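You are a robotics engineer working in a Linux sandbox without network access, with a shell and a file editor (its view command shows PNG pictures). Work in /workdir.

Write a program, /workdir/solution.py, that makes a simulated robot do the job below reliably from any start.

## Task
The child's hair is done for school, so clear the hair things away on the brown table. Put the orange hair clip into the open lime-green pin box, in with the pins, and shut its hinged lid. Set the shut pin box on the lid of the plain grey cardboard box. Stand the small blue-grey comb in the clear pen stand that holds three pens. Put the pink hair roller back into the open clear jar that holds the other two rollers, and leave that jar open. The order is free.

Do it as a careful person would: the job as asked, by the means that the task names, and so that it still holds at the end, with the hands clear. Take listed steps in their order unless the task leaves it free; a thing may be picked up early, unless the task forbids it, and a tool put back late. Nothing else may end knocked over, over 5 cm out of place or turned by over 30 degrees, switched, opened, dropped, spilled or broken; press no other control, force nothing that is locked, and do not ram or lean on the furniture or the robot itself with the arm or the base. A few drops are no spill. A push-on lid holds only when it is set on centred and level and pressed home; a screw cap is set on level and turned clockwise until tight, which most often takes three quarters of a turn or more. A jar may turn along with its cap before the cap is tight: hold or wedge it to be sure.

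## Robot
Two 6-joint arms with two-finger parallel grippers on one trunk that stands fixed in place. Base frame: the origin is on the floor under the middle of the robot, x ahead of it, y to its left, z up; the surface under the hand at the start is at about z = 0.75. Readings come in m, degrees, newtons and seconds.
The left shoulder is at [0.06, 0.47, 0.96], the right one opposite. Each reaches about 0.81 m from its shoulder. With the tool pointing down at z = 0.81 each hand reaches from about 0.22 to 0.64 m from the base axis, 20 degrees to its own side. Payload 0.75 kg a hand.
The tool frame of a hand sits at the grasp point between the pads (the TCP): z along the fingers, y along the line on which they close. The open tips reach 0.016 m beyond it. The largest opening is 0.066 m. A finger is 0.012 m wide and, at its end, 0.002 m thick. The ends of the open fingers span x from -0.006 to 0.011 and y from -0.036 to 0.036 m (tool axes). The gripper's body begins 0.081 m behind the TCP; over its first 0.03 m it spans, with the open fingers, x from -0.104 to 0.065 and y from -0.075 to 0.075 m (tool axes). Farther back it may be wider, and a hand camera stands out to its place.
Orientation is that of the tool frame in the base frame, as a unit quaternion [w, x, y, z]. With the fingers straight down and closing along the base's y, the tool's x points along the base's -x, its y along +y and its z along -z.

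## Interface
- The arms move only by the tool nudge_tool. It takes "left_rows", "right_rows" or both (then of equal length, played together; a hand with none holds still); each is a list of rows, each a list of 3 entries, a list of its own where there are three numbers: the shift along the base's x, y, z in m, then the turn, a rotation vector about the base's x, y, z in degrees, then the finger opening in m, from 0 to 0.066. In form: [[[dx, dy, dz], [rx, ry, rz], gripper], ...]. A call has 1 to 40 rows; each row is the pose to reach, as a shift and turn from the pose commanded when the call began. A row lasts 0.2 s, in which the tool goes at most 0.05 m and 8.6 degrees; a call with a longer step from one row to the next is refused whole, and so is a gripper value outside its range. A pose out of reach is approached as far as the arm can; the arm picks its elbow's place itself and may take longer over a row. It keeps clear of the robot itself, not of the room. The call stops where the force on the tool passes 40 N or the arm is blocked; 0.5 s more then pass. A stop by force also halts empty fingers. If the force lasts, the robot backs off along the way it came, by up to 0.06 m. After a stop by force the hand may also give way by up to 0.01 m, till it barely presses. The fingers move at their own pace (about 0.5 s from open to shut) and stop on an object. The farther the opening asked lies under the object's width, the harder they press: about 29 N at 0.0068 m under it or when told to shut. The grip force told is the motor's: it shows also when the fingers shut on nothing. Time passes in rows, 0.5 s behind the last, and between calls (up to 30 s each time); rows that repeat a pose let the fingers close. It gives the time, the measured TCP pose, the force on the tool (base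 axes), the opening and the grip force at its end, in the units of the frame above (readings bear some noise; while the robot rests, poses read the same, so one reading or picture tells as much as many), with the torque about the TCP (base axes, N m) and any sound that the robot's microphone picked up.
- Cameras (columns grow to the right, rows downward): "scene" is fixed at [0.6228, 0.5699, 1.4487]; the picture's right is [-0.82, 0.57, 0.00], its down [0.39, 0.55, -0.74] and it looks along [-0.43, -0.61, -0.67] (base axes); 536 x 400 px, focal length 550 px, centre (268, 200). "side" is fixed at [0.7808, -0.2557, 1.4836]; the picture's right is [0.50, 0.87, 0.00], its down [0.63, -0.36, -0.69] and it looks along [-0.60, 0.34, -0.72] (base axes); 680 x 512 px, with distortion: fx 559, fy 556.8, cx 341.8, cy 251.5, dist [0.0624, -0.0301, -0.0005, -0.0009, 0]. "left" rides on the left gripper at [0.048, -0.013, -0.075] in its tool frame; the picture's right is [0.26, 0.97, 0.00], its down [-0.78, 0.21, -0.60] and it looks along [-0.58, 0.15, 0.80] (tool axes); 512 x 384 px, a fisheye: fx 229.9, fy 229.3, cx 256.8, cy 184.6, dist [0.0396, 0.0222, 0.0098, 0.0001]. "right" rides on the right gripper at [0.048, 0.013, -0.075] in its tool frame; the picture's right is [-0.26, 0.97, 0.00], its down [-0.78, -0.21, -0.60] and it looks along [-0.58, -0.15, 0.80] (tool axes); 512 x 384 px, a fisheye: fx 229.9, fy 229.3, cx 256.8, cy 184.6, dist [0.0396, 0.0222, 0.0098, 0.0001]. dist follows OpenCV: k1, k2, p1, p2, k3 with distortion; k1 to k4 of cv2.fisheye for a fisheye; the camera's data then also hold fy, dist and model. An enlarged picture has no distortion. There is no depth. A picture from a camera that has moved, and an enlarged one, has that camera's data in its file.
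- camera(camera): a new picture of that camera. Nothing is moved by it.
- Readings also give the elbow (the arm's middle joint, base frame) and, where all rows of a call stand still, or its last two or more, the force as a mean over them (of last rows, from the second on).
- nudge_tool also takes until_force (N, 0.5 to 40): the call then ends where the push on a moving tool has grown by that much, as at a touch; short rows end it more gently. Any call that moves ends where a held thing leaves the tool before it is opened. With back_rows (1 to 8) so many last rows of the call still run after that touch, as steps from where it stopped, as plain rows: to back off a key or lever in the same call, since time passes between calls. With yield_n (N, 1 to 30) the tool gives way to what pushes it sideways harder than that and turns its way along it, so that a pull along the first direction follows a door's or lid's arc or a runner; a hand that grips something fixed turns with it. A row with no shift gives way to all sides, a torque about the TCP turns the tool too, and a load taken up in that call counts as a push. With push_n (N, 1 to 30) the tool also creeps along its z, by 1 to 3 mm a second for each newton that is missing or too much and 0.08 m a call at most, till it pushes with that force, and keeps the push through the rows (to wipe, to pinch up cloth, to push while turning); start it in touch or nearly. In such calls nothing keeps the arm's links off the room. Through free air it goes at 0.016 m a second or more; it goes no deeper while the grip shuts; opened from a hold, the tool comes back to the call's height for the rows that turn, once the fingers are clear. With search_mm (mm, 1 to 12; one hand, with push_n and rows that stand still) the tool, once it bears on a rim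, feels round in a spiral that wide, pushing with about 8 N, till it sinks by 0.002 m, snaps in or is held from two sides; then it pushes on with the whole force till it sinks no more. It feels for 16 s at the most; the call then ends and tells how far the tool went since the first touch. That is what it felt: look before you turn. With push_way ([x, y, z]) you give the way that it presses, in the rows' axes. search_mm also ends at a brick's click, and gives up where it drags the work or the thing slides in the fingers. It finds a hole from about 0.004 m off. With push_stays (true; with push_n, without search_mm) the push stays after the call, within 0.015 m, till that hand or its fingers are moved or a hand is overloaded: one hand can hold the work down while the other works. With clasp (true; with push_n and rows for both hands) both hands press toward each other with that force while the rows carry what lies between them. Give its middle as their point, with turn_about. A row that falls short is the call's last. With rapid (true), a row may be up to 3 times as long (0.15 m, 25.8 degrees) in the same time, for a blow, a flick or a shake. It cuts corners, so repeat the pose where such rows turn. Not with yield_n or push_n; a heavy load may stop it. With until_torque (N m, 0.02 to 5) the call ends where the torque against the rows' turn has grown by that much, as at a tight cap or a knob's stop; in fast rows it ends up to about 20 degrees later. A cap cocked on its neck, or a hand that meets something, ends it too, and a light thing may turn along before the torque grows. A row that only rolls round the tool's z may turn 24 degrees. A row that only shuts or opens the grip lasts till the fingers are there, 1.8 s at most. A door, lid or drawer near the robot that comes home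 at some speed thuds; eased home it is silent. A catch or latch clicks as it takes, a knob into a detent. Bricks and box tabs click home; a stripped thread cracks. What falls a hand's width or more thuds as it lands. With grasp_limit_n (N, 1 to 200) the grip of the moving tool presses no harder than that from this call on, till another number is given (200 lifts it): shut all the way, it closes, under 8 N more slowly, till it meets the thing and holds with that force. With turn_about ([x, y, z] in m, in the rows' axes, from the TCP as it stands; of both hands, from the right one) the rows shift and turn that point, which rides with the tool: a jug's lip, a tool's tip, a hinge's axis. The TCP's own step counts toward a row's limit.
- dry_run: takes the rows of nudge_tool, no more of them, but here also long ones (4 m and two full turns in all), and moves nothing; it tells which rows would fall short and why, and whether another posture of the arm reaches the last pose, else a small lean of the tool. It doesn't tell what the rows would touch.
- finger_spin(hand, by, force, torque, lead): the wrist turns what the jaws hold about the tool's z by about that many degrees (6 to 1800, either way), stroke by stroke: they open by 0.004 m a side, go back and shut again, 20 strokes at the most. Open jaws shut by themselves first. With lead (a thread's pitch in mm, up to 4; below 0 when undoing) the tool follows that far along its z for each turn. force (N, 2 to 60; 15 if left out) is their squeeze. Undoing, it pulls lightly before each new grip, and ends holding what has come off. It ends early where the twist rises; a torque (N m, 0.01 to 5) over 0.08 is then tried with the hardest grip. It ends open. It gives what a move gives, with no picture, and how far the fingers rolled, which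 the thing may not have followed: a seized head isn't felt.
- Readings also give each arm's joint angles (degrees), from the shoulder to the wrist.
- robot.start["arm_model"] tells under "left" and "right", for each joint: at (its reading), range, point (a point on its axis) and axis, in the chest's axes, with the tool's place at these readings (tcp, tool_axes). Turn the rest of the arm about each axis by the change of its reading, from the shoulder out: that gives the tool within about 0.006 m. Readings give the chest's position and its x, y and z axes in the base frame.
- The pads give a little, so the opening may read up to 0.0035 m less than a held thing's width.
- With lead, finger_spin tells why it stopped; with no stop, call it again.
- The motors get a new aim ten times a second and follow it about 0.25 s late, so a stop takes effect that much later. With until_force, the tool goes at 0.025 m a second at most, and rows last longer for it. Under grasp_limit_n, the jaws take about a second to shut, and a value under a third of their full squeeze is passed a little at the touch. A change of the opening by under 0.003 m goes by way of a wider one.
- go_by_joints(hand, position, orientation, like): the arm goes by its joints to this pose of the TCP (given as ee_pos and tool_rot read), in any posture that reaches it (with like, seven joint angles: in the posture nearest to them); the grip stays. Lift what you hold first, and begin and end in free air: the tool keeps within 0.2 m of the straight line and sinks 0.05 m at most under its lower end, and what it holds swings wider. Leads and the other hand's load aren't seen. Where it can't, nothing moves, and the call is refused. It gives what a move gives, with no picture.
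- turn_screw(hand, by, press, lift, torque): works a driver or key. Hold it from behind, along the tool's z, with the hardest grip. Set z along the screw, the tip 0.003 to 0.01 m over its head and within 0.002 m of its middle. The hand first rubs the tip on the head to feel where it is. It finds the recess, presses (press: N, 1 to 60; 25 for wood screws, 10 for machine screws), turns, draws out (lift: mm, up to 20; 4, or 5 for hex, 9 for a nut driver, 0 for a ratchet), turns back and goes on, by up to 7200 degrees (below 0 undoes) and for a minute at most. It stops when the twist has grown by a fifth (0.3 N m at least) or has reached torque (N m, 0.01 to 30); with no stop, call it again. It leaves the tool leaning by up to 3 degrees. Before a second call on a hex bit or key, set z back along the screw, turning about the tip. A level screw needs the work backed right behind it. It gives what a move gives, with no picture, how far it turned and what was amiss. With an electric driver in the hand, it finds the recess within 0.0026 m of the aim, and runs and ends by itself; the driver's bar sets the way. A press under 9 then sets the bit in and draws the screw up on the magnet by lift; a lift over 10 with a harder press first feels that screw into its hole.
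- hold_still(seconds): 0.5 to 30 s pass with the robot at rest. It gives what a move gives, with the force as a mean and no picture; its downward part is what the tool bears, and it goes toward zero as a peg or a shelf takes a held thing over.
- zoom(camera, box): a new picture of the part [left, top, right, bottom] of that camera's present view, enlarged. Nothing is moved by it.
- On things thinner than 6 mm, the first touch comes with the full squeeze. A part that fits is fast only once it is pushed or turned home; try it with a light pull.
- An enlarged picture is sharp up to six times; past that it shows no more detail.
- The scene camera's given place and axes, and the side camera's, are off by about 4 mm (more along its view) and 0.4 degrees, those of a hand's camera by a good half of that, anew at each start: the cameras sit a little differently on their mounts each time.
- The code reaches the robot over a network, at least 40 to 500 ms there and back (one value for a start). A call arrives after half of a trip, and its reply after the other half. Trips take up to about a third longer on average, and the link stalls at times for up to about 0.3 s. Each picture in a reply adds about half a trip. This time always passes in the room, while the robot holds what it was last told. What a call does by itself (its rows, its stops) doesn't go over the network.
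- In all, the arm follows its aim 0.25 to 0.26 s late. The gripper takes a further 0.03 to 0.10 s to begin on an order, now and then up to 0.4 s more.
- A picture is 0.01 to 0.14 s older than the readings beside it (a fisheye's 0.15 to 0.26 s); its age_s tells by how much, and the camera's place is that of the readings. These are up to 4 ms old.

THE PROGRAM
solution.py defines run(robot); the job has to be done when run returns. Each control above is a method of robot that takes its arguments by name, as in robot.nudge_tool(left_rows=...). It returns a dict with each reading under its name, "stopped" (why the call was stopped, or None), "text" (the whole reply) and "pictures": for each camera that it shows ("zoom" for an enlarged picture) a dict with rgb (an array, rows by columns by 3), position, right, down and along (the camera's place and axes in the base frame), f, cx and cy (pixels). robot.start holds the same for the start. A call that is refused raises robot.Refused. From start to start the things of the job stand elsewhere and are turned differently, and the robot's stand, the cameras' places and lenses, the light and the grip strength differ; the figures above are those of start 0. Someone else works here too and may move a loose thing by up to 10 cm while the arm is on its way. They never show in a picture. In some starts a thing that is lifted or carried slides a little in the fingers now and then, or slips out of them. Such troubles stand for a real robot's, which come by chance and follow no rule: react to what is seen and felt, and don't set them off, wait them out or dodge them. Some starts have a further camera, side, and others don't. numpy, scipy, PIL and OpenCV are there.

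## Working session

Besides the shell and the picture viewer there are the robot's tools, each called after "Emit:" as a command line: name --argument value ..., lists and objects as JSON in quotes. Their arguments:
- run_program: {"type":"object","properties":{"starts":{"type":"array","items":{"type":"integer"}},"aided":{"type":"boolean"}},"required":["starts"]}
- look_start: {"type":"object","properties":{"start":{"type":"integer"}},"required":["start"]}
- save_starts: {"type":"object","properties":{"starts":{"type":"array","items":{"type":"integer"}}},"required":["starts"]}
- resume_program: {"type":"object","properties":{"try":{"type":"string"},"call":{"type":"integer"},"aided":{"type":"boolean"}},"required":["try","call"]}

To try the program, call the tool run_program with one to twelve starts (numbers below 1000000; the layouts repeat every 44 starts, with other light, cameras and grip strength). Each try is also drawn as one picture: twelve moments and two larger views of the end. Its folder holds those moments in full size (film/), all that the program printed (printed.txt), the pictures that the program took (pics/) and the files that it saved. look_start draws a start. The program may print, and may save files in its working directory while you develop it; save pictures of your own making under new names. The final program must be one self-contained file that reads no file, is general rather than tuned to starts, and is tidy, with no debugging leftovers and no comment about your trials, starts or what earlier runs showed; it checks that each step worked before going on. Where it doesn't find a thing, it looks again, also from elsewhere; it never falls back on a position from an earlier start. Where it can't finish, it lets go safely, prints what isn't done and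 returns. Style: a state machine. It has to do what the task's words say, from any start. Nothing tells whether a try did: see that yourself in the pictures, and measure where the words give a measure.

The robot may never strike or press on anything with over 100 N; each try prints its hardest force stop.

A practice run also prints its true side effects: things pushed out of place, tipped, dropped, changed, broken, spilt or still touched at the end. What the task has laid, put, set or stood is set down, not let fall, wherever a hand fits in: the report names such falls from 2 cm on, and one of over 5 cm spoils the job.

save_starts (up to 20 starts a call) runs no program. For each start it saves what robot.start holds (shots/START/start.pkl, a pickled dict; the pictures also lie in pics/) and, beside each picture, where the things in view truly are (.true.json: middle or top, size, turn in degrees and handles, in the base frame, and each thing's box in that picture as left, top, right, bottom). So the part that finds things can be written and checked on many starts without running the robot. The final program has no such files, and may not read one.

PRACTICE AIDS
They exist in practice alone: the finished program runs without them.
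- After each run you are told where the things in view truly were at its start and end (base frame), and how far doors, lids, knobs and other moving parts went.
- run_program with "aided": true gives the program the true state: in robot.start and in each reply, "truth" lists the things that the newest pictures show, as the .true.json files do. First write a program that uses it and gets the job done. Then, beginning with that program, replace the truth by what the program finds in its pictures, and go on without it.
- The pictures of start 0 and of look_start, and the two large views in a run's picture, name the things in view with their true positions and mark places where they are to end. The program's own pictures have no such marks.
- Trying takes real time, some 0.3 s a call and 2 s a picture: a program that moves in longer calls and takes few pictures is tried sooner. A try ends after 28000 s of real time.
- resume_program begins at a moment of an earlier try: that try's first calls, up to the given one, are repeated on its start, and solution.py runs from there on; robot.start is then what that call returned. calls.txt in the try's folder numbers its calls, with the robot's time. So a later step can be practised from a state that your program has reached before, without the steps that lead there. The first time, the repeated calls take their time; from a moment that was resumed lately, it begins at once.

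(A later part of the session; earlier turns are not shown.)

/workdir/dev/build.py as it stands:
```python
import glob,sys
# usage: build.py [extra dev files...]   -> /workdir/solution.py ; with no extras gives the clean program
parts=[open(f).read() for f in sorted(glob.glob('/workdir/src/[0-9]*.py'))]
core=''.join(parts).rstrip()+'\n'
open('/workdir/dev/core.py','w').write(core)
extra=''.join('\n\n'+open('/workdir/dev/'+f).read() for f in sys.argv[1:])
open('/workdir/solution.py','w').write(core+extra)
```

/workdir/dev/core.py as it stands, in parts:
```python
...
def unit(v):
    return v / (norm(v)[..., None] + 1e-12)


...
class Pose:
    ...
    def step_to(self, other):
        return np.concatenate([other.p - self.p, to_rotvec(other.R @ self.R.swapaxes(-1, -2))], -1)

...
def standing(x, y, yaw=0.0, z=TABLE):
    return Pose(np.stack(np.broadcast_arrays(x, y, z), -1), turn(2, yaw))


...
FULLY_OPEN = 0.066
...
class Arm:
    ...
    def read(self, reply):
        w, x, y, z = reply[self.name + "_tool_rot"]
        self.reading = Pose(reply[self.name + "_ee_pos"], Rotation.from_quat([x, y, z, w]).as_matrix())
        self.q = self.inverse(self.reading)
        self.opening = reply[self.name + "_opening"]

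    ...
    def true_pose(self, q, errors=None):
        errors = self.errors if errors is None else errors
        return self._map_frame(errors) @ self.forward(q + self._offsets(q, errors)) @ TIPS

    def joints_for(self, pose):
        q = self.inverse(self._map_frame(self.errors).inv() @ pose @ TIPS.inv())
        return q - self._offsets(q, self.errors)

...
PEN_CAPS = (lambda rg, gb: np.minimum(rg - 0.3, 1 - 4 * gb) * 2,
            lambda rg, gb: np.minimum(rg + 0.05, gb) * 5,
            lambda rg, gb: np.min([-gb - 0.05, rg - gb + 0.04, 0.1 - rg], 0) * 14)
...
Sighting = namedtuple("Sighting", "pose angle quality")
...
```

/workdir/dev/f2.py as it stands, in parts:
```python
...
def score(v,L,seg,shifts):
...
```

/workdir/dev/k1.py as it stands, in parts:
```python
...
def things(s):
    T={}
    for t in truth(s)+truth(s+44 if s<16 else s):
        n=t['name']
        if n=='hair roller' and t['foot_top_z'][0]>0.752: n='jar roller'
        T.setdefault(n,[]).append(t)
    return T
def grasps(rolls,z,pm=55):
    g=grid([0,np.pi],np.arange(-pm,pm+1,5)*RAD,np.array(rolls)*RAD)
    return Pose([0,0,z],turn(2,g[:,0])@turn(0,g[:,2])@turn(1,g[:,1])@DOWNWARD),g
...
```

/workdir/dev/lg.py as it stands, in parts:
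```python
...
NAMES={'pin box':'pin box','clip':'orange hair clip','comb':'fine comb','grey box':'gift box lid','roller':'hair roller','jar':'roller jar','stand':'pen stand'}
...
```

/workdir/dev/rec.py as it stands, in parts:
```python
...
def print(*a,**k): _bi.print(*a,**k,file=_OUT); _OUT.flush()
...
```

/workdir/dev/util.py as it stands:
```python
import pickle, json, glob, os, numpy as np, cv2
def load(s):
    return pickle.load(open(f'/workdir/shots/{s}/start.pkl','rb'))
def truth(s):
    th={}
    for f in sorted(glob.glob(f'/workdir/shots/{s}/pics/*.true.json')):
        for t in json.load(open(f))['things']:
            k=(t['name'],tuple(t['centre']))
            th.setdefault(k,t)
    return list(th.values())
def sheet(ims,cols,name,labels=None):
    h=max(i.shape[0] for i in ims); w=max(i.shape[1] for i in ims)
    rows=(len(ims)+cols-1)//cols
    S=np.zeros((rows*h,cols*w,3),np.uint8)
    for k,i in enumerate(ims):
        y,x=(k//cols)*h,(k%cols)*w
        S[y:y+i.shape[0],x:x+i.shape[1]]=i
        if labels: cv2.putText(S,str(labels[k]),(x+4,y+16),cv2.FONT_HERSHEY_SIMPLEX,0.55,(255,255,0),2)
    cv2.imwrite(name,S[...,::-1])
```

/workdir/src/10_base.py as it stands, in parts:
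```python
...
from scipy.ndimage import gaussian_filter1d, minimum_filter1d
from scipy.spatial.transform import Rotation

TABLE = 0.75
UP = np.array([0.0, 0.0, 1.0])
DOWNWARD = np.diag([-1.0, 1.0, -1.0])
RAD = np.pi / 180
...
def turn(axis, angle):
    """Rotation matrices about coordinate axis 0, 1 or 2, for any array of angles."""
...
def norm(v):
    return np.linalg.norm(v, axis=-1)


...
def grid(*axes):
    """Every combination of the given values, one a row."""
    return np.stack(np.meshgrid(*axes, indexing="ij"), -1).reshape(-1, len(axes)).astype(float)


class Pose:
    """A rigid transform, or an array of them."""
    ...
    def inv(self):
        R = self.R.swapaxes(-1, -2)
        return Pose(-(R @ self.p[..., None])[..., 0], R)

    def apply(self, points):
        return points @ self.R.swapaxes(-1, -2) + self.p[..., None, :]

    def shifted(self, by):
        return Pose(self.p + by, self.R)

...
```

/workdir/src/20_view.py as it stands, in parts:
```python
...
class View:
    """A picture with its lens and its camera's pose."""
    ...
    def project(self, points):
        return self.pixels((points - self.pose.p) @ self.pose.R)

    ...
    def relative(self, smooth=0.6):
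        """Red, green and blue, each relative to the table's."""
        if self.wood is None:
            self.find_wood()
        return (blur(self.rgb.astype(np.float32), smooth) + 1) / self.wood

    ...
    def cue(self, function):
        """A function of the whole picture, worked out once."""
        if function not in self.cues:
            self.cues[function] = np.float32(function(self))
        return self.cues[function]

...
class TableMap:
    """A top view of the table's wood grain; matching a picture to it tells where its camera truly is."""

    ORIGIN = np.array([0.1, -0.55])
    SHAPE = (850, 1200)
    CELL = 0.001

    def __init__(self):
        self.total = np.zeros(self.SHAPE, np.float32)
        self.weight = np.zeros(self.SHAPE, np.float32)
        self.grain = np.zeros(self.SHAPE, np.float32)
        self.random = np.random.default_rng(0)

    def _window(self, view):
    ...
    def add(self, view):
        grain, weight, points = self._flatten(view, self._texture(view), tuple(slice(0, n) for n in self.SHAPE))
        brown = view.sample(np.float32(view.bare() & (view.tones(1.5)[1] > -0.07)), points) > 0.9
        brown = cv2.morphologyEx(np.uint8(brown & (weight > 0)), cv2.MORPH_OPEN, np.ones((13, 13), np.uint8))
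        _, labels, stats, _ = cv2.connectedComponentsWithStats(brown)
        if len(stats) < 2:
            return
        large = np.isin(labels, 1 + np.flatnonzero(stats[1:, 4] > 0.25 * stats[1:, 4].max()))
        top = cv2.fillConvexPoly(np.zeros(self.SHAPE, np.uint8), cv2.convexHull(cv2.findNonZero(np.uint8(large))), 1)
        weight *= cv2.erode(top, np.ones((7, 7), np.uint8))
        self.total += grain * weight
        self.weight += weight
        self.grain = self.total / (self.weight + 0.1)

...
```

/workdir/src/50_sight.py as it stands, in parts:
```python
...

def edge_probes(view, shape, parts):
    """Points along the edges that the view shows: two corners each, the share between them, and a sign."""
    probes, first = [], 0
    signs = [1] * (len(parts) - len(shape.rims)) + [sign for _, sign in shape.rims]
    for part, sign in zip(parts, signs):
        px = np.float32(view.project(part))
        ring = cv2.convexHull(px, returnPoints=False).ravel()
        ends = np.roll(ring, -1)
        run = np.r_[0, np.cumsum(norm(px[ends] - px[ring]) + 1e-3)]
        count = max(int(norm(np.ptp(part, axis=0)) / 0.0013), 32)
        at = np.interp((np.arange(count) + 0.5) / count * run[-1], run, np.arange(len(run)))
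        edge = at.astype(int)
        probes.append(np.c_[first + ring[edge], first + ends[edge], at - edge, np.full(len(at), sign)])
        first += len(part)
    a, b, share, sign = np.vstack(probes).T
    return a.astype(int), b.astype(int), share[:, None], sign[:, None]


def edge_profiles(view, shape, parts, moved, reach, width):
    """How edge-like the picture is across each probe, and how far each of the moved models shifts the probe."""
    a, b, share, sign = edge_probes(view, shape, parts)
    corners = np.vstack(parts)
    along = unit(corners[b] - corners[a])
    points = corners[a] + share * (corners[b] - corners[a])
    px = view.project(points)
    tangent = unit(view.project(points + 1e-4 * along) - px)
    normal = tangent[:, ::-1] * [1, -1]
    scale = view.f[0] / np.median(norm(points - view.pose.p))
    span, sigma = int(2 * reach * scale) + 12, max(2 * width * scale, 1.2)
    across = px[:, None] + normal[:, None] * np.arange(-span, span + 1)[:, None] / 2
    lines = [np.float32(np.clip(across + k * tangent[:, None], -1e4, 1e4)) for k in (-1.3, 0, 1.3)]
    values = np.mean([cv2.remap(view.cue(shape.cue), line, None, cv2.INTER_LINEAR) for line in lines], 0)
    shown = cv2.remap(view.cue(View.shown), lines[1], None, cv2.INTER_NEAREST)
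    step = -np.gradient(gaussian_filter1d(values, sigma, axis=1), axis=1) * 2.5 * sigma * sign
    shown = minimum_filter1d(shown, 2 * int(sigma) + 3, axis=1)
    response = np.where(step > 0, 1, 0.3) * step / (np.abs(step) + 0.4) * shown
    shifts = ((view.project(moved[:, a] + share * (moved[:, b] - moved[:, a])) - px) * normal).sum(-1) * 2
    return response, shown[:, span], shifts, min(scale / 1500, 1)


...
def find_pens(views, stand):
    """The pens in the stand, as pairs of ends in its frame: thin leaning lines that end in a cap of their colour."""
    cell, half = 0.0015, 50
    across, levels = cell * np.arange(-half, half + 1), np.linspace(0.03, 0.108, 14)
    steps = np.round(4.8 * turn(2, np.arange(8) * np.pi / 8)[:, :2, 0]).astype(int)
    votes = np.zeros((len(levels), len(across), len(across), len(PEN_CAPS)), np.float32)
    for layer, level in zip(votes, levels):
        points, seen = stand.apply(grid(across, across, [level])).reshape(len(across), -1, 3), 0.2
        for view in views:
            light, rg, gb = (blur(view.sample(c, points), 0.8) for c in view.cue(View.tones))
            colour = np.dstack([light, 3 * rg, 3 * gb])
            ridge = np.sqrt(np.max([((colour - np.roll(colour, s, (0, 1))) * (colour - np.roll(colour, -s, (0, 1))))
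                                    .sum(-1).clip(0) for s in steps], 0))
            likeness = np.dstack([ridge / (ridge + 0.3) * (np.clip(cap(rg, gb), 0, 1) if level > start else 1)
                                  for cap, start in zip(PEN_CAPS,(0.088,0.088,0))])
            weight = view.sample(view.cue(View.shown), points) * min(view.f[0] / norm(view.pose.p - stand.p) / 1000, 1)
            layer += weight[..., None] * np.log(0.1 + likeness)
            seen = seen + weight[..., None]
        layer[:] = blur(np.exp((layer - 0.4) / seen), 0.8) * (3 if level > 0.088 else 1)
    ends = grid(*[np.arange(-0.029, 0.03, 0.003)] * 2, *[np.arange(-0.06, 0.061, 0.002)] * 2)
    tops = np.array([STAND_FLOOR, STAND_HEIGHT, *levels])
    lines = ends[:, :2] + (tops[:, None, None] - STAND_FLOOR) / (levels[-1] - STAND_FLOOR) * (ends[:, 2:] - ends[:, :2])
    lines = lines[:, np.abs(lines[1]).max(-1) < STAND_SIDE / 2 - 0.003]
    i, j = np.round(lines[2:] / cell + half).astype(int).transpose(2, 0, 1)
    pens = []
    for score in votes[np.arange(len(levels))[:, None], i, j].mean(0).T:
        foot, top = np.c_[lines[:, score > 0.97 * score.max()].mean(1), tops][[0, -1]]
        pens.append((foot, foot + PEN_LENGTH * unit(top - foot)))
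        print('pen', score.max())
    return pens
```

```bash
cd /workdir; python3 - <<'E'
import pickle
st=pickle.load(open('shots/0/start.pkl','rb')); print(st['arm_model']['left']['range'], st['arm_model']['right']['range'])
E
cat > src/40_things.py <<'E'
# ---------------------------------------------------------------- the things: their shapes and how they look

def outline(length, width, radius, z):
    """A level rounded rectangle, centred, its length along x."""
    angles = (np.arange(4)[:, None] + np.linspace(0, 1, 5)).ravel() * np.pi / 2
    corners = np.repeat([[1, 1], [-1, 1], [-1, -1], [1, -1]], 5, 0) * [length / 2 - radius, width / 2 - radius]
    return np.c_[corners + radius * np.c_[np.cos(angles), np.sin(angles)], np.full(20, z)]


def circle(radius, z):
    return outline(2 * radius, 2 * radius, radius, z)


def prism(length, width, radius, low, high):
    return np.vstack([outline(length, width, radius, z) for z in (low, high)])


def walls(solid, spacing=0.004):
    """Points on a prism's walls, closest together under its top."""
    loops = [np.vstack([loop, loop[:1]]) for loop in np.split(solid, 2)]
    run = np.r_[0, np.cumsum(norm(np.diff(loops[1], axis=0)) + 1e-9)]
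    low, high = (np.stack([np.interp(np.arange(0, run[-1], spacing), run, c) for c in loop.T], -1) for loop in loops)
    shares = np.linspace(0, 1, 2 + int(norm(high[0] - low[0]) / 0.014))[:, None, None] ** 1.3
    return (high + shares * (low - high)).reshape(-1, 3)


def block(solid, spacing=0.004):
    """Points on a prism's walls and top."""
    top = solid[20:]
    inner = [walls(np.tile(top.mean(0) + (top - top.mean(0)) * k, (2, 1)), 2 * spacing) for k in (0.7, 0.35)]
    return np.unique(np.vstack([walls(solid, spacing), *inner]), axis=0)


def greenness(view):
    r, g, b = view.relative().transpose(2, 0, 1)
    return np.clip(np.minimum(g - b, 2.5 * (g - r) + 0.3) - 0.12, 0, None)


def orangeness(view):
    r, g, b = view.relative().transpose(2, 0, 1)
    return 2 * np.clip(np.minimum(r - g, 1.5 * (g - b)) - 0.06, 0, None)


def blueness(view):
    _, rg, gb = view.cue(View.tones)
    return 3 * np.clip(np.minimum(-gb, -1.5 * rg), -0.1, 0.5)


def pinkness(view):
    light, rg, gb = view.cue(View.tones)
    return 0.5 * light + 4 * np.clip(np.minimum(-gb, rg + 0.25), -0.1, 0.25)


def paleness(view):
    light, rg, _ = view.cue(View.tones)
    return light + 2 * np.clip(-rg, 0, 0.3)


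def brightness(view):
    return view.cue(View.tones)[0]


def haze(view):
    light, rg, _ = view.cue(View.tones)
    return light + 8 * np.clip(-rg, -0.1, 0.25)


class Shape:
    """A thing's model, with its origin under its middle.

    The cue is high on the thing and low around it. Solids are convex and known by their silhouettes; rims are
    level loops, with the sign of the cue's step from outside to inside. The body is points on its surface.
    It looks the same after a turn by 1 / turns of a circle; 0 stands for a round thing.
    """

    def __init__(self, cue, solids=(), rims=(), body=None, turns=2, lid=None):
        self.cue, self.solids, self.rims, self.turns, self.lid = cue, list(solids), list(rims), turns, lid
        self.points = walls(solids[0]) if body is None else body

    def _lid(self, angle, points):
        return Pose(HINGE, turn(0, -angle)).apply(points)

    def parts(self, angle):
        return self.solids + ([] if self.lid is None else [self._lid(angle, self.lid)]) + [r for r, _ in self.rims]

    def body(self, angle=0.0):
        return self.points if self.lid is None else np.vstack([self.points, self._lid(angle, LID_BODY)])


HINGE = np.array([0, 0.030, 0.02])
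BOX_HEIGHT, BOX_FLOOR, SHUT_HEIGHT = 0.02, 0.004, 0.0267
BOX = prism(0.0625, 0.0557, 0.0078, 0, BOX_HEIGHT)
LID = prism(0.064, 0.057, 0.0078, 0.001, 0.0067) - [0, 0.0306, 0]
LID_BODY = np.vstack([block(LID), grid(np.linspace(-0.01, 0.01, 6), [-0.061], [-0.006, -0.002, 0.002])])
CLIP_JAW = np.array([[x, side * y, z] for side in (1, -1)
                     for x, y, z in ((-0.0245, 0.0066, 0.012), (0, 0.0066, 0.0075), (0.025, 0.0055, 0.0025))])
COMB_LENGTH, COMB_WIDTH, COMB_THICKNESS = 0.0977, 0.0288, 0.003
GREY_BOX_HEIGHT = 0.063
ROLLER_RADIUS, ROLLER_HEIGHT = 0.011, 0.06
ROLLER = prism(0.022, 0.022, ROLLER_RADIUS, 0, ROLLER_HEIGHT)
RING = [(circle(0.0114, ROLLER_HEIGHT), 1), (circle(0.008, ROLLER_HEIGHT), -1)]
JAR_HEIGHT, JAR_FLOOR = 0.089, 0.004
STAND_SIDE, STAND_HEIGHT, STAND_FLOOR = 0.0687, 0.077, 0.003
DIVIDERS = [prism(0.002, 0.064, 0, STAND_FLOOR, 0.07) + [0.003, 0, 0],
            prism(0.035, 0.002, 0, STAND_FLOOR, 0.07) + [-0.0145, 0.0155, 0]]

# The red, the orange and the lilac pen: how well a colour fits, and from what height up it has that colour.
PEN_LENGTH, PEN_RADIUS = 0.133, 0.0042
PEN_COLOURS = ((lambda rg, gb: 2 * np.minimum(rg - 0.3, 1 - 4 * gb), 0.088),
               (lambda rg, gb: 5 * np.minimum(rg + 0.05, gb), 0.088),
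               (lambda rg, gb: 14 * np.min([-gb - 0.05, rg - gb + 0.04, 0.1 - rg], 0), 0.0))

SHAPES = {
    "pin box": Shape(greenness, [BOX], turns=1, lid=LID,
                     body=np.vstack([walls(BOX), walls(prism(0.0575, 0.051, 0.0055, 0.01, BOX_HEIGHT), 0.003)])),
    "clip": Shape(orangeness, [np.vstack([outline(0.05, 0.0115, 0.0005, 0), CLIP_JAW])], turns=1,
                  body=walls(prism(0.05, 0.012, 0.0005, 0, 0.008), 0.003)),
    "comb": Shape(blueness, [prism(COMB_LENGTH, COMB_WIDTH, 0.001, 0, COMB_THICKNESS)]),
    "grey box": Shape(paleness, rims=[(outline(0.092, 0.072, 0.001, GREY_BOX_HEIGHT), 1)],
                      body=block(prism(0.092, 0.072, 0.001, 0, GREY_BOX_HEIGHT), 0.008)),
    "roller": Shape(pinkness, [ROLLER], turns=0, body=walls(ROLLER, 0.003)),
    "ring": Shape(brightness, rims=RING, turns=0, body=walls(ROLLER, 0.003)),
    "jar": Shape(haze, [np.vstack([circle(0.0335, 0), circle(0.0325, 0.088)])], turns=0,
                 body=np.vstack([walls(prism(0.067, 0.067, 0.0335, 0, JAR_HEIGHT), 0.008),
                                 walls(prism(0.061, 0.061, 0.0305, 0.08, JAR_HEIGHT), 0.003)])),
    "stand": Shape(haze, [prism(STAND_SIDE, STAND_SIDE, 0.003, 0, STAND_HEIGHT)], turns=4,
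                   body=np.vstack([walls(prism(STAND_SIDE, STAND_SIDE, 0.003, 0, STAND_HEIGHT), 0.008),
                                   walls(prism(0.0637, 0.0637, 0.001, 0.075, STAND_HEIGHT), 0.003),
                                   *(walls(divider[20:].repeat(2, 0), 0.003) for divider in ())])),
    "dividers": Shape(haze, DIVIDERS, turns=1, body=np.vstack([walls(d, 0.003) for d in DIVIDERS])),
}
E
python3 - <<'E'
p='/workdir/src/40_things.py'; s=open(p).read()
s=s.replace(''',
                                   *(walls(divider[20:].repeat(2, 0), 0.003) for divider in ())])),''','''])),''')
s=s.replace('''body=np.vstack([walls(d, 0.003) for d in DIVIDERS])),''','''body=np.vstack([walls(d, 0.003) for d in DIVIDERS])),''')
open(p,'w').write(s)
p='/workdir/src/50_sight.py'; s=open(p).read()
a=s.index('def edge_probes'); b=s.index('def edge_profiles')
s=s[:a]+'''def edge_probes(view, shape, parts):
    """Points along the edges that the view shows: two corners each, the share between them, and a sign."""
    probes, first = [], 0
    signs = [1] * (len(parts) - len(shape.rims)) + [sign for _, sign in shape.rims]
    pixels = [np.float32(view.project(part)) for part in parts]
    rings = [cv2.convexHull(px, returnPoints=False).ravel() for px in pixels]
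    for index, (part, px, ring, sign) in enumerate(zip(parts, pixels, rings, signs)):
        ends = np.roll(ring, -1)
        run = np.r_[0, np.cumsum(norm(px[ends] - px[ring]) + 1e-3)]
        count = max(int(norm(np.ptp(part, axis=0)) / 0.0013), 32)
        at = np.interp((np.arange(count) + 0.5) / count * run[-1], run, np.arange(len(run)))
        a, b, share = ring[at.astype(int)], ends[at.astype(int)], at % 1
        free = np.ones(count, bool)
        if shape.lid is not None:
            other = pixels[1 - index][rings[1 - index]]
            free = np.array([cv2.pointPolygonTest(other, p.tolist(), True) < -2
                             for p in px[a] + share[:, None] * (px[b] - px[a])])
        probes.append(np.c_[first + a, first + b, share, np.full(count, sign)][free])
        first += len(part)
    a, b, share, sign = np.vstack(probes).T
    return a.astype(int), b.astype(int), share[:, None], sign[:, None]


'''+s[b:]
s=s.replace('''(np.clip(cap(rg, gb), 0, 1) if level > start else 1)
                                  for cap, start in zip(PEN_CAPS,(0.088,0.088,0))])''','''(np.clip(likeness(rg, gb), 0, 1) if level > start else 1)
                              for likeness, start in PEN_COLOURS])''').replace("likeness = np.dstack([ridge","like = np.dstack([ridge").replace("np.log(0.1 + likeness)","np.log(0.1 + like)").replace("len(PEN_CAPS)","len(PEN_COLOURS)")
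s=s.replace("        print('pen', score.max())\n","")
open(p,'w').write(s)
p='/workdir/src/20_view.py'; s=open(p).read()
s=s.replace('''        self.grain = np.zeros(self.SHAPE, np.float32)
''','''        self.grain = np.zeros(self.SHAPE, np.float32)
        self.top = np.zeros(self.SHAPE, np.uint8)
''')
s=s.replace('''        weight *= cv2.erode(top''','''        cv2.fillConvexPoly(self.top, cv2.convexHull(cv2.findNonZero(self.top | top)), 1)
        weight *= cv2.erode(top''')
s=s.replace("SHAPE = (850, 1200)","SHAPE = (850, 1200)")
open(p,'w').write(s)
E
cat > src/60_plan.py <<'E'


# ---------------------------------------------------------------- choosing grasps and places

# The hand behind its fingers: the rail, the camera, the housing opposite it and the wrist, as low and high corners.
HAND_BOXES = np.array([[[-0.031, -0.077, -0.119], [0.028, 0.077, -0.088]], [[0, -0.03, -0.125], [0.062, 0.03, -0.086]],
                       [[-0.118, -0.025, -0.16], [0, 0.025, -0.103]], [[-0.038, -0.035, -0.25], [0.032, 0.035, -0.119]]])
HAND_CORNERS = np.vstack([grid(*box.T) for box in HAND_BOXES])
ROBOT_PLATE = grid(np.arange(0.03, 0.16, 0.03), np.arange(-0.55, 0.56, 0.02), [0.79, 0.82, 0.85])
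RISE, STAND_OFF = 0.03, 0.055

# Hand poses in a thing's frame with a cost each, the opening to come with, and the thing's width between the pads.
Grasps = namedtuple("Grasps", "hands costs opening width")
# Poses for a thing with a cost each, how far above them its way down begins, and how far the fingers may open there.
Places = namedtuple("Places", "poses costs rise play")
Plan = namedtuple("Plan", "cost arm grasp place")


def hand_gap(hands, opening, points):
    """How far each hand pose stays from the points and, but for its fingertips, from the table."""
    p, R = hands.p.reshape(-1, 3), hands.R.reshape(-1, 3, 3)
    fingers = grid([-0.0052, 0.0052], [-opening / 2, opening / 2], [0])
    gaps = np.minimum((R[:, 2] @ HAND_CORNERS.T).min(1), (R[:, 2] @ fingers.T).min(1) + 0.02) + p[:, 2] - TABLE
    for part in (np.s_[i:i + 24] for i in range(0, len(p), 24)):
        middles = p[part] - 0.1 * R[part, :, 2]
        near = points[(np.abs(points - middles.mean(0)) < 0.16 + np.ptp(middles, axis=0)).all(1)]
        if len(near):
            x, y, z = np.float32(near) @ np.float32(R[part].transpose(2, 0, 1))[..., None, :].swapaxes(-1, -2)[..., 0].swapaxes(-1, -2) \
                if False else (np.float32(R[part].transpose(2, 0, 1)) @ np.float32(near.T)
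                               - np.float32(np.einsum("ni,nik->kn", p[part], R[part]))[..., None])
            y, back = np.abs(y), np.clip(-z, 0, 0.058)
            gap = np.maximum(np.maximum(0.95 * (np.abs(x) - 0.0052 - 0.335 * back), np.maximum(z, -0.1 - z)),
                             np.maximum(opening / 2 + 0.05 * back - y, 0.9 * (y - opening / 2 - 0.0023 - 0.455 * back)))
            for low, high in np.float32(HAND_BOXES):
                gap = np.minimum(gap, np.maximum(np.maximum(np.maximum(low[0] - x, x - high[0]), y - high[1]),
                                                 np.maximum(low[2] - z, z - high[2])))
            gaps[part] = np.minimum(gaps[part], gap.min(1))
    return gaps.reshape(hands.p.shape[:-1])


def gap_cost(gap):
    return np.where(gap > 0.0015, 6 * np.clip(1 - gap / 0.009, 0, 1) ** 2 + 0.5 * np.clip(1 - gap / 0.025, 0, 1), np.inf)


def lowering_cost(hands, opening, points, rise):
    """The cost of how near the hands come to the points on their way straight down to these poses."""
    _, first, same = np.unique(np.round(np.c_[hands.p * 2000, hands.R.reshape(-1, 9) * 50]), axis=0,
                               return_index=True, return_inverse=True)
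    hands, gaps = hands[first], np.ones(len(first))
    for height in np.linspace(0, 1, 2 + int(rise / 0.02)) ** 1.5 * rise:
        left = gaps > 0.0015
        gaps[left] = np.minimum(gaps[left], hand_gap(hands[left].shifted(height * UP), opening, points))
    return gap_cost(gaps)[same.ravel()]


def reach_cost(arm, hands, rise=RISE):
    """The cost of how near the arm comes to its limits, and of how poorly its camera sees the table."""
    low, high = (arm.joints_for(hands.shifted(height * UP)) for height in (0, rise))
    slack = np.where(np.abs(high - low).max(-1) < 1, np.minimum(arm.slack(low), arm.slack(high)), -1)
    view = np.arccos(np.clip(-hands.R[..., 2, :] @ arm.mount.R[:, 2], -1, 1))
    return np.where(slack > 0, 2 * np.clip(1 - slack / (14 * RAD), 0, 1) ** 2 + 0.3 * view ** 2, np.inf)


def pinches(spots, pitches, rolls=(0,)):
    """Hand poses and their costs; a spot is where the lowest fingertip corner's level is met, and a heading."""
    index, flip, pitch, roll = grid(range(len(spots)), [0, np.pi], np.array(pitches) * RAD, np.array(rolls) * RAD).T
    spots = np.array(spots, float)[index.astype(int)]
    R = turn(2, spots[:, 3] + flip) @ turn(0, roll) @ turn(1, pitch) @ DOWNWARD
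    lift = 0.0052 * np.abs(np.sin(pitch)) + 0.012 * np.abs(np.sin(roll))
    return Pose(spots[:, :3] + lift[:, None] * UP, R), 0.5 * pitch ** 2 + (roll / (11 * RAD)) ** 2


def grasps_of(name, seen):
    """The ways to take a thing as it stands or lies."""
    pose, pitches = seen.pose, range(-50, 51, 5)

    def spot(x, y, z, heading=0.0):
        return [*pose.apply(np.array([[x, y, z]]))[0], pose.yaw + heading]

    if name == "comb":
        ends = [spot(side * (COMB_LENGTH / 2 - 0.011), 0, 0) for side in (1, -1)]
        (hands, costs), opening, width = pinches(ends, pitches), 0.048, COMB_WIDTH
    elif name == "clip":
        middle = [*spot(-0.002, 0, 0.005)[:2], pose.apply(SHAPES[name].body())[:, 2].min() + 0.001, pose.yaw]
        (hands, costs), opening, width = pinches([middle], pitches, range(-18, 19, 6)), 0.028, 0.012
    elif name == "roller" and abs(pose.R[2, 2]) > 0.7:
        top = pose.apply(ROLLER[np.argsort(pose.apply(ROLLER)[:, 2])[20:]]).mean(0) - 0.011 * UP
        spots = [[*top, heading] for heading in np.arange(12) * np.pi / 12]
        (hands, costs), opening, width = pinches(spots, range(-42, 43, 6)), 0.044, 2 * ROLLER_RADIUS
    elif name == "roller":
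        ends = [[*spot(0, 0, z)[:2], spot(0, 0, z)[2] - 0.006, np.arctan2(pose.R[1, 2], pose.R[0, 2])]
                for z in (0.01, ROLLER_HEIGHT - 0.01)]
        (hands, costs), opening, width = pinches(ends, pitches), 0.044, 2 * ROLLER_RADIUS
    elif seen.angle < 10 * RAD:
        (hands, costs), opening, width = pinches([spot(0, 0, 0.005)], pitches), FULLY_OPEN, 0.057
    else:
        sides = [spot(side * 0.03, y, 0.01, np.pi / 2) for side in (1, -1) for y in (-0.012, -0.004)]
        front = [spot(x, -0.0267, 0.01) for x in (-0.012, 0.012)]
        (hands, costs), opening, width = pinches(sides + front, range(-45, 46, 9), (-8, 0, 8)), 0.018, 0.0025
    return Grasps(pose.inv() @ hands, costs, opening, width)


def picking_costs(arm, grasps, pose, points):
    hands = pose @ grasps.hands
    costs = grasps.costs + reach_cost(arm, hands)
    able = np.isfinite(costs)
    if able.any():
        costs[able] += lowering_cost(hands[able], grasps.opening, points, RISE)
    return costs


def placing_costs(arm, grasps, places, points, wanted=True):
    """The cost of each place, one a column, for each wanted grasp."""
    hands = places.poses[None] @ grasps.hands[:, None]
    costs = np.where(np.reshape(wanted, (-1, 1)), places.costs + reach_cost(arm, hands, places.rise), np.inf)
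    able = np.isfinite(costs)
    if able.any():
        costs[able] += lowering_cost(hands[able], grasps.width + places.play, points, places.rise)
    return costs


def room_cost(poses, body, points):
    """The cost of how near a thing comes to the points on its way straight down to each pose."""
    above = points[points[:, 2] > poses[0].apply(body)[:, 2].min()]
    return gap_cost(cKDTree(above[:, :2]).query(poses.apply(body)[..., :2])[0].min(-1))


def best_places(poses, costs, count, rise, play):
    best = np.argsort(costs)[:count]
    best = best[np.isfinite(costs[best])]
    return Places(poses[best], costs[best], rise, play)
E
python3 - <<'E'
p='/workdir/src/60_plan.py'; s=open(p).read()
a=s.index("            x, y, z = np.float32(near) @"); b=s.index("            y, back =")
s=s[:a]+'''            axes = np.float32(R[part].transpose(2, 0, 1))
            x, y, z = axes @ np.float32(near.T) - (axes * np.float32(p[part])).sum(-1, keepdims=True)
'''+s[b:]
open(p,'w').write(s)
p='/workdir/src/10_base.py'; s=open(p).read()
s=s.replace("from scipy.spatial.transform","from scipy.spatial import cKDTree\nfrom scipy.spatial.transform")
open(p,'w').write(s)
E
python3 dev/build.py; cd dev; python3 -c "
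from lg import *
for n,s in SHAPES.items(): print(n,len(s.body()))"
```

```text
[[-175.0, 175.0], [-104.0, 70.0], [0.0, 0.0], [2.0, 178.0], [-175.0, 175.0], [-105.0, 126.0], [-175.0, 175.0]] [[-175.0, 175.0], [-104.0, 70.0], [0.0, 0.0], [2.0, 178.0], [-175.0, 175.0], [-105.0, 126.0], [-175.0, 175.0]]
pin box 472
clip 84
comb 126
grey box 269
roller 138
ring 138
jar 344
stand 408
dividers 420
```

```bash
cd /workdir; python3 - <<'E'
p='src/60_plan.py'; s=open(p).read()
s=s[:s.index('def best_places')]+'''def varied(poses, costs, turns, falls):
    """Each pose in each of the thing's own equivalent turns and let go from each height, which has its cost."""
    a, b, c = grid(range(len(poses)), range(len(turns)), range(len(falls))).astype(int).T
    falls = np.array(falls)[c]
    return (poses[a] @ turns[b]).shifted(falls[:, None] * UP), costs[a] + (falls / 0.011) ** 2


def about(middle, *rotations):
    """Every combination of the rotations, as turns about the middle point."""
    R = np.array([np.linalg.multi_dot([np.eye(3), *combination]) for combination in itertools.product(*rotations)])
    return Pose(middle, R) @ Pose(-np.array(middle))


HALF_TURNS = [turn(axis, [0, np.pi]) for axis in range(3)]
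ROLLER_TURNS = about([0, 0, ROLLER_HEIGHT / 2], turn(2, np.arange(24) * np.pi / 12), HALF_TURNS[0])


def places_in_jar(jar, points):
    spots = grid(*[np.arange(-0.02, 0.0201, 0.001)] * 2)
    poses = jar @ standing(*spots[norm(spots) < 0.02].T, z=JAR_FLOOR)
    costs = room_cost(poses, circle(ROLLER_RADIUS, 0), points)
    best = [costs.argmin()]
    return Places(*varied(poses[best], costs[best], ROLLER_TURNS, np.arange(0, 0.02, 0.003)), 0.1, 0.006)


def places_in_stand(stand, points):
    upright = Pose([0, 0, COMB_LENGTH / 2], turn(1, np.pi / 2)) @ Pose([0, 0, -COMB_THICKNESS / 2])
    steps = np.arange(-0.018, 0.0181, 0.004)
    yaw, along, across = grid(np.arange(12) * np.pi / 12, steps, np.arange(-0.029, 0.0291, 0.001)).T
    poses = stand @ standing(0, 0, yaw, STAND_FLOOR) @ standing(across, along, z=0) @ upright
    costs = room_cost(poses, SHAPES["comb"].solids[0].mean(0) + np.linspace([0.049, -0.0144, 0], [0.049, 0.0144, 0], 11),
                      points, COMB_THICKNESS / 2)
    rows = costs.reshape(-1, 59)
    best = np.flatnonzero((rows == minimum_filter1d(rows, 7)) & np.isfinite(rows))
    best = best[np.argsort(costs[best])[:30]]
    turns = about([0, 0, COMB_THICKNESS / 2], HALF_TURNS[0], HALF_TURNS[2])
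    return Places(*varied(poses[best], costs[best], turns, [0, 0.005, 0.01, 0.015]), 0.09, 0.006)


def places_in_box(box, clip, points):
    lying = Pose([0, 0, 0.006], turn(2, -clip.yaw) @ clip.R) @ Pose([0, 0, -0.006])
    yaw, y, tip = grid(np.arange(-30, 31, 10) * RAD, [-0.005, 0], np.array([-12, 0, 12]) * RAD).T
    poses = box @ standing(0, y, yaw, BOX_FLOOR + 0.003 + 0.025 * np.abs(tip)) @ Pose(R=turn(1, tip)) @ lying
    costs = 0.5 * room_cost(poses, SHAPES["clip"].body(), points) + (tip / (12 * RAD)) ** 2
    return Places(*varied(poses, costs, about([0, 0, 0], HALF_TURNS[2]), [0]), 0.035, 0.007)


def places_on_grey_box(grey_box):
    yaw = np.arange(24) * np.pi / 12
    return Places(grey_box @ standing(0, 0, yaw, GREY_BOX_HEIGHT), 0.4 * np.sin(2 * yaw) ** 2, 0.02, 0.009)


def best_plan(arms, grasps, pose, places, pick_points, place_points):
    """The cheapest way for one arm to take the thing from its pose to one of the places."""
    plans = []
    for arm in arms:
        picking = picking_costs(arm, grasps, pose, pick_points)
        costs = picking[:, None] + placing_costs(arm, grasps, places, place_points, picking < picking.min() + 5)
        g, p = np.nonzero(np.isfinite(costs))
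        if len(g):
            swing = arm.joints_for(places.poses[p] @ grasps.hands[g]) - arm.joints_for(pose @ grasps.hands[g])
            costs = costs[g, p] + 0.15 * np.abs(swing).max(-1) ** 2
            best = costs.argmin()
            plans.append(Plan(costs[best], arm, grasps.hands[g[best]], places.poses[p[best]]))
    return min(plans, key=lambda plan: plan.cost, default=Plan(np.inf, None, None, None))


def cost_by_pose(arms, hands, costs, poses):
    """For a thing at each of the poses, the least cost over the arms and over the hand poses in its frame."""
    least = np.full(len(poses), np.inf)
    for arm, cost in zip(arms, costs):
        for index in np.argsort(cost)[:40]:
            if np.isfinite(cost[index]):
                least = np.minimum(least, cost[index] + reach_cost(arm, poses @ hands[index]))
    return least
'''
s=s.replace('''def room_cost(poses, body, points):''','''def room_cost(poses, body, points, margin=0.0):''').replace("[0].min(-1))\n","[0].min(-1) - margin)\n")
open(p,'w').write(s)
E
python3 dev/build.py; cd dev; cat > k2.py <<'E'
from k1 import *
import time
PENS=[([-0.027,-0.024,0.003],[0.018,-0.030,0.128]),([-0.027,-0.008,0.003],[0.016,0.021,0.125]),([0.009,-0.025,0.003],[0.011,0.053,0.110])]
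def rod(a,b):
    a,b=np.array(a),np.array(b); u=unit(b-a); v=unit(np.cross(u,[1,0,0])); w=np.cross(u,v)
    return (np.linspace(a,b,30)[:,None]+PEN_RADIUS*(np.cos(t:=np.arange(6)*np.pi/3)[:,None]*v+np.sin(t)[:,None]*w)).reshape(-1,3)
def scene(s):
    T=things(s); S={n:Sighting(true_pose(T,n),101*RAD,1) for n in NAMES if NAMES[n] in T}
    for n in('stand','jar'): S[n]=S[n]._replace(pose=S[n].pose@standing(0,0,np.pi/2,0))
    B={n:v.pose.apply(SHAPES[n].body(v.angle)) for n,v in S.items()}
    B['stand']=np.vstack([B['stand'],S['stand'].pose.apply(np.vstack([SHAPES['dividers'].body()]+[rod(*p) for p in PENS]))])
    B['jar']=np.vstack([B['jar']]+[S['jar'].pose.apply(SHAPES['roller'].body()+o) for o in([-0.0075,0.0135,0.004],[0.0155,0,0.004])])
    B['robot']=ROBOT_PLATE
    return S,B
def pts(B,*skip): return np.vstack([v for n,v in B.items() if n not in skip])
def show(pl,pose,cont):
    if pl.arm is None: return 'NONE'
    def d(H): z=H.R[:,2]; return 'tilt %2.0f az %4.0f cam %s slack %2.0f'%(np.arccos(-z[2])/RAD,np.arctan2(z[1],z[0])/RAD,'up' if H.R[2,0]>0 else 'dn',pl.arm.slack(pl.arm.joints_for(H))/RAD)
    rel=cont.inv()@pl.place
    return '%s cost %.1f pick[%s] place[%s] at %s'%(pl.arm.name[0],pl.cost,d(pose@pl.grasp),d(pl.place@pl.grasp),np.round(rel.p*1e3))
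if __name__=='__main__':
  n=sys.argv[1]
  for s in eval(sys.argv[2]):
    S,B=scene(s); t0=time.time(); g=grasps_of(n,S[n]); P=pts(B,n)
    if n=='comb': pl=places_in_stand(S['stand'].pose,P); c='stand'
    if n=='roller': pl=places_in_jar(S['jar'].pose,P); c='jar'
    if n=='clip': pl=places_in_box(S['pin box'].pose,S['clip'].pose,P); c='pin box'
    p=best_plan(arms,g,S[n].pose,pl,pts(B),P)
    ex=''
    if p.arm: ex='gap %.1f room %.2f yaw %.0f'%(hand_gap(p.place@p.grasp,g.width+pl.play,P)*1e3,pl.costs[np.argmin(norm(pl.poses.step_to(p.place)))],(np.arctan2(*(S[c].pose.inv()@p.place).R[1::-1,1])/RAD)%180)
    print(s,show(p,S[n].pose,S[c].pose),ex,'%.1fs'%(time.time()-t0))
E
python3 k2.py comb 'range(0,24,2)'; python3 k2.py roller 'range(0,24,2)'
```

```text
0 l cost 8.8 pick[tilt 15 az  180 cam dn slack 25] place[tilt 75 az    0 cam up slack 20] at [28. 10. 67.] gap 2.9 room 3.85 yaw 90 0.1s
2 l cost 8.7 pick[tilt 15 az    0 cam dn slack  8] place[tilt 75 az    0 cam up slack 20] at [28. 10. 67.] gap 2.9 room 3.85 yaw 90 0.1s
4 l cost 4.5 pick[tilt 20 az   45 cam dn slack  9] place[tilt 70 az -135 cam up slack 16] at [25. 10. 52.] gap 6.4 room 1.99 yaw 90 0.3s
6 l cost 4.9 pick[tilt 20 az   45 cam dn slack 23] place[tilt 70 az -135 cam up slack 19] at [25. 10. 52.] gap 6.4 room 1.99 yaw 90 0.3s
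8 l cost 8.6 pick[tilt 15 az  180 cam dn slack 28] place[tilt 75 az    0 cam up slack 31] at [28. 10. 67.] gap 2.9 room 3.85 yaw 90 0.2s
10 l cost 8.7 pick[tilt 15 az    0 cam dn slack  8] place[tilt 75 az    0 cam up slack 20] at [28. 10. 67.] gap 2.9 room 3.85 yaw 90 0.2s
12 l cost 8.8 pick[tilt 15 az  180 cam dn slack 25] place[tilt 75 az    0 cam up slack 20] at [28. 10. 67.] gap 2.9 room 3.85 yaw 90 0.1s
14 l cost 8.8 pick[tilt 15 az  180 cam dn slack 25] place[tilt 75 az    0 cam up slack 20] at [28. 10. 67.] gap 2.9 room 3.85 yaw 90 0.1s
16 l cost 8.8 pick[tilt 15 az  180 cam dn slack 25] place[tilt 75 az    0 cam up slack 20] at [28. 10. 67.] gap 2.9 room 3.85 yaw 90 0.1s
18 l cost 4.5 pick[tilt 20 az   45 cam dn slack  9] place[tilt 70 az -135 cam up slack 16] at [25. 10. 52.] gap 6.4 room 1.99 yaw 90 0.3s
20 l cost 4.5 pick[tilt 20 az   45 cam dn slack  9] place[tilt 70 az -135 cam up slack 16] at [25. 10. 52.] gap 6.4 room 1.99 yaw 90 0.3s
22 l cost 8.8 pick[tilt 15 az  180 cam dn slack 25] place[tilt 75 az    0 cam up slack 20] at [28. 10. 67.] gap 2.9 room 3.85 yaw 90 0.1s
0 NONE  0.4s
2 NONE  0.4s
4 NONE  0.3s
6 NONE  0.3s
8 NONE  0.4s
10 NONE  0.4s
12 NONE  0.5s
14 NONE  0.4s
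16 NONE  0.4s
18 NONE  0.3s
20 NONE  0.3s
22 NONE  0.4s
```

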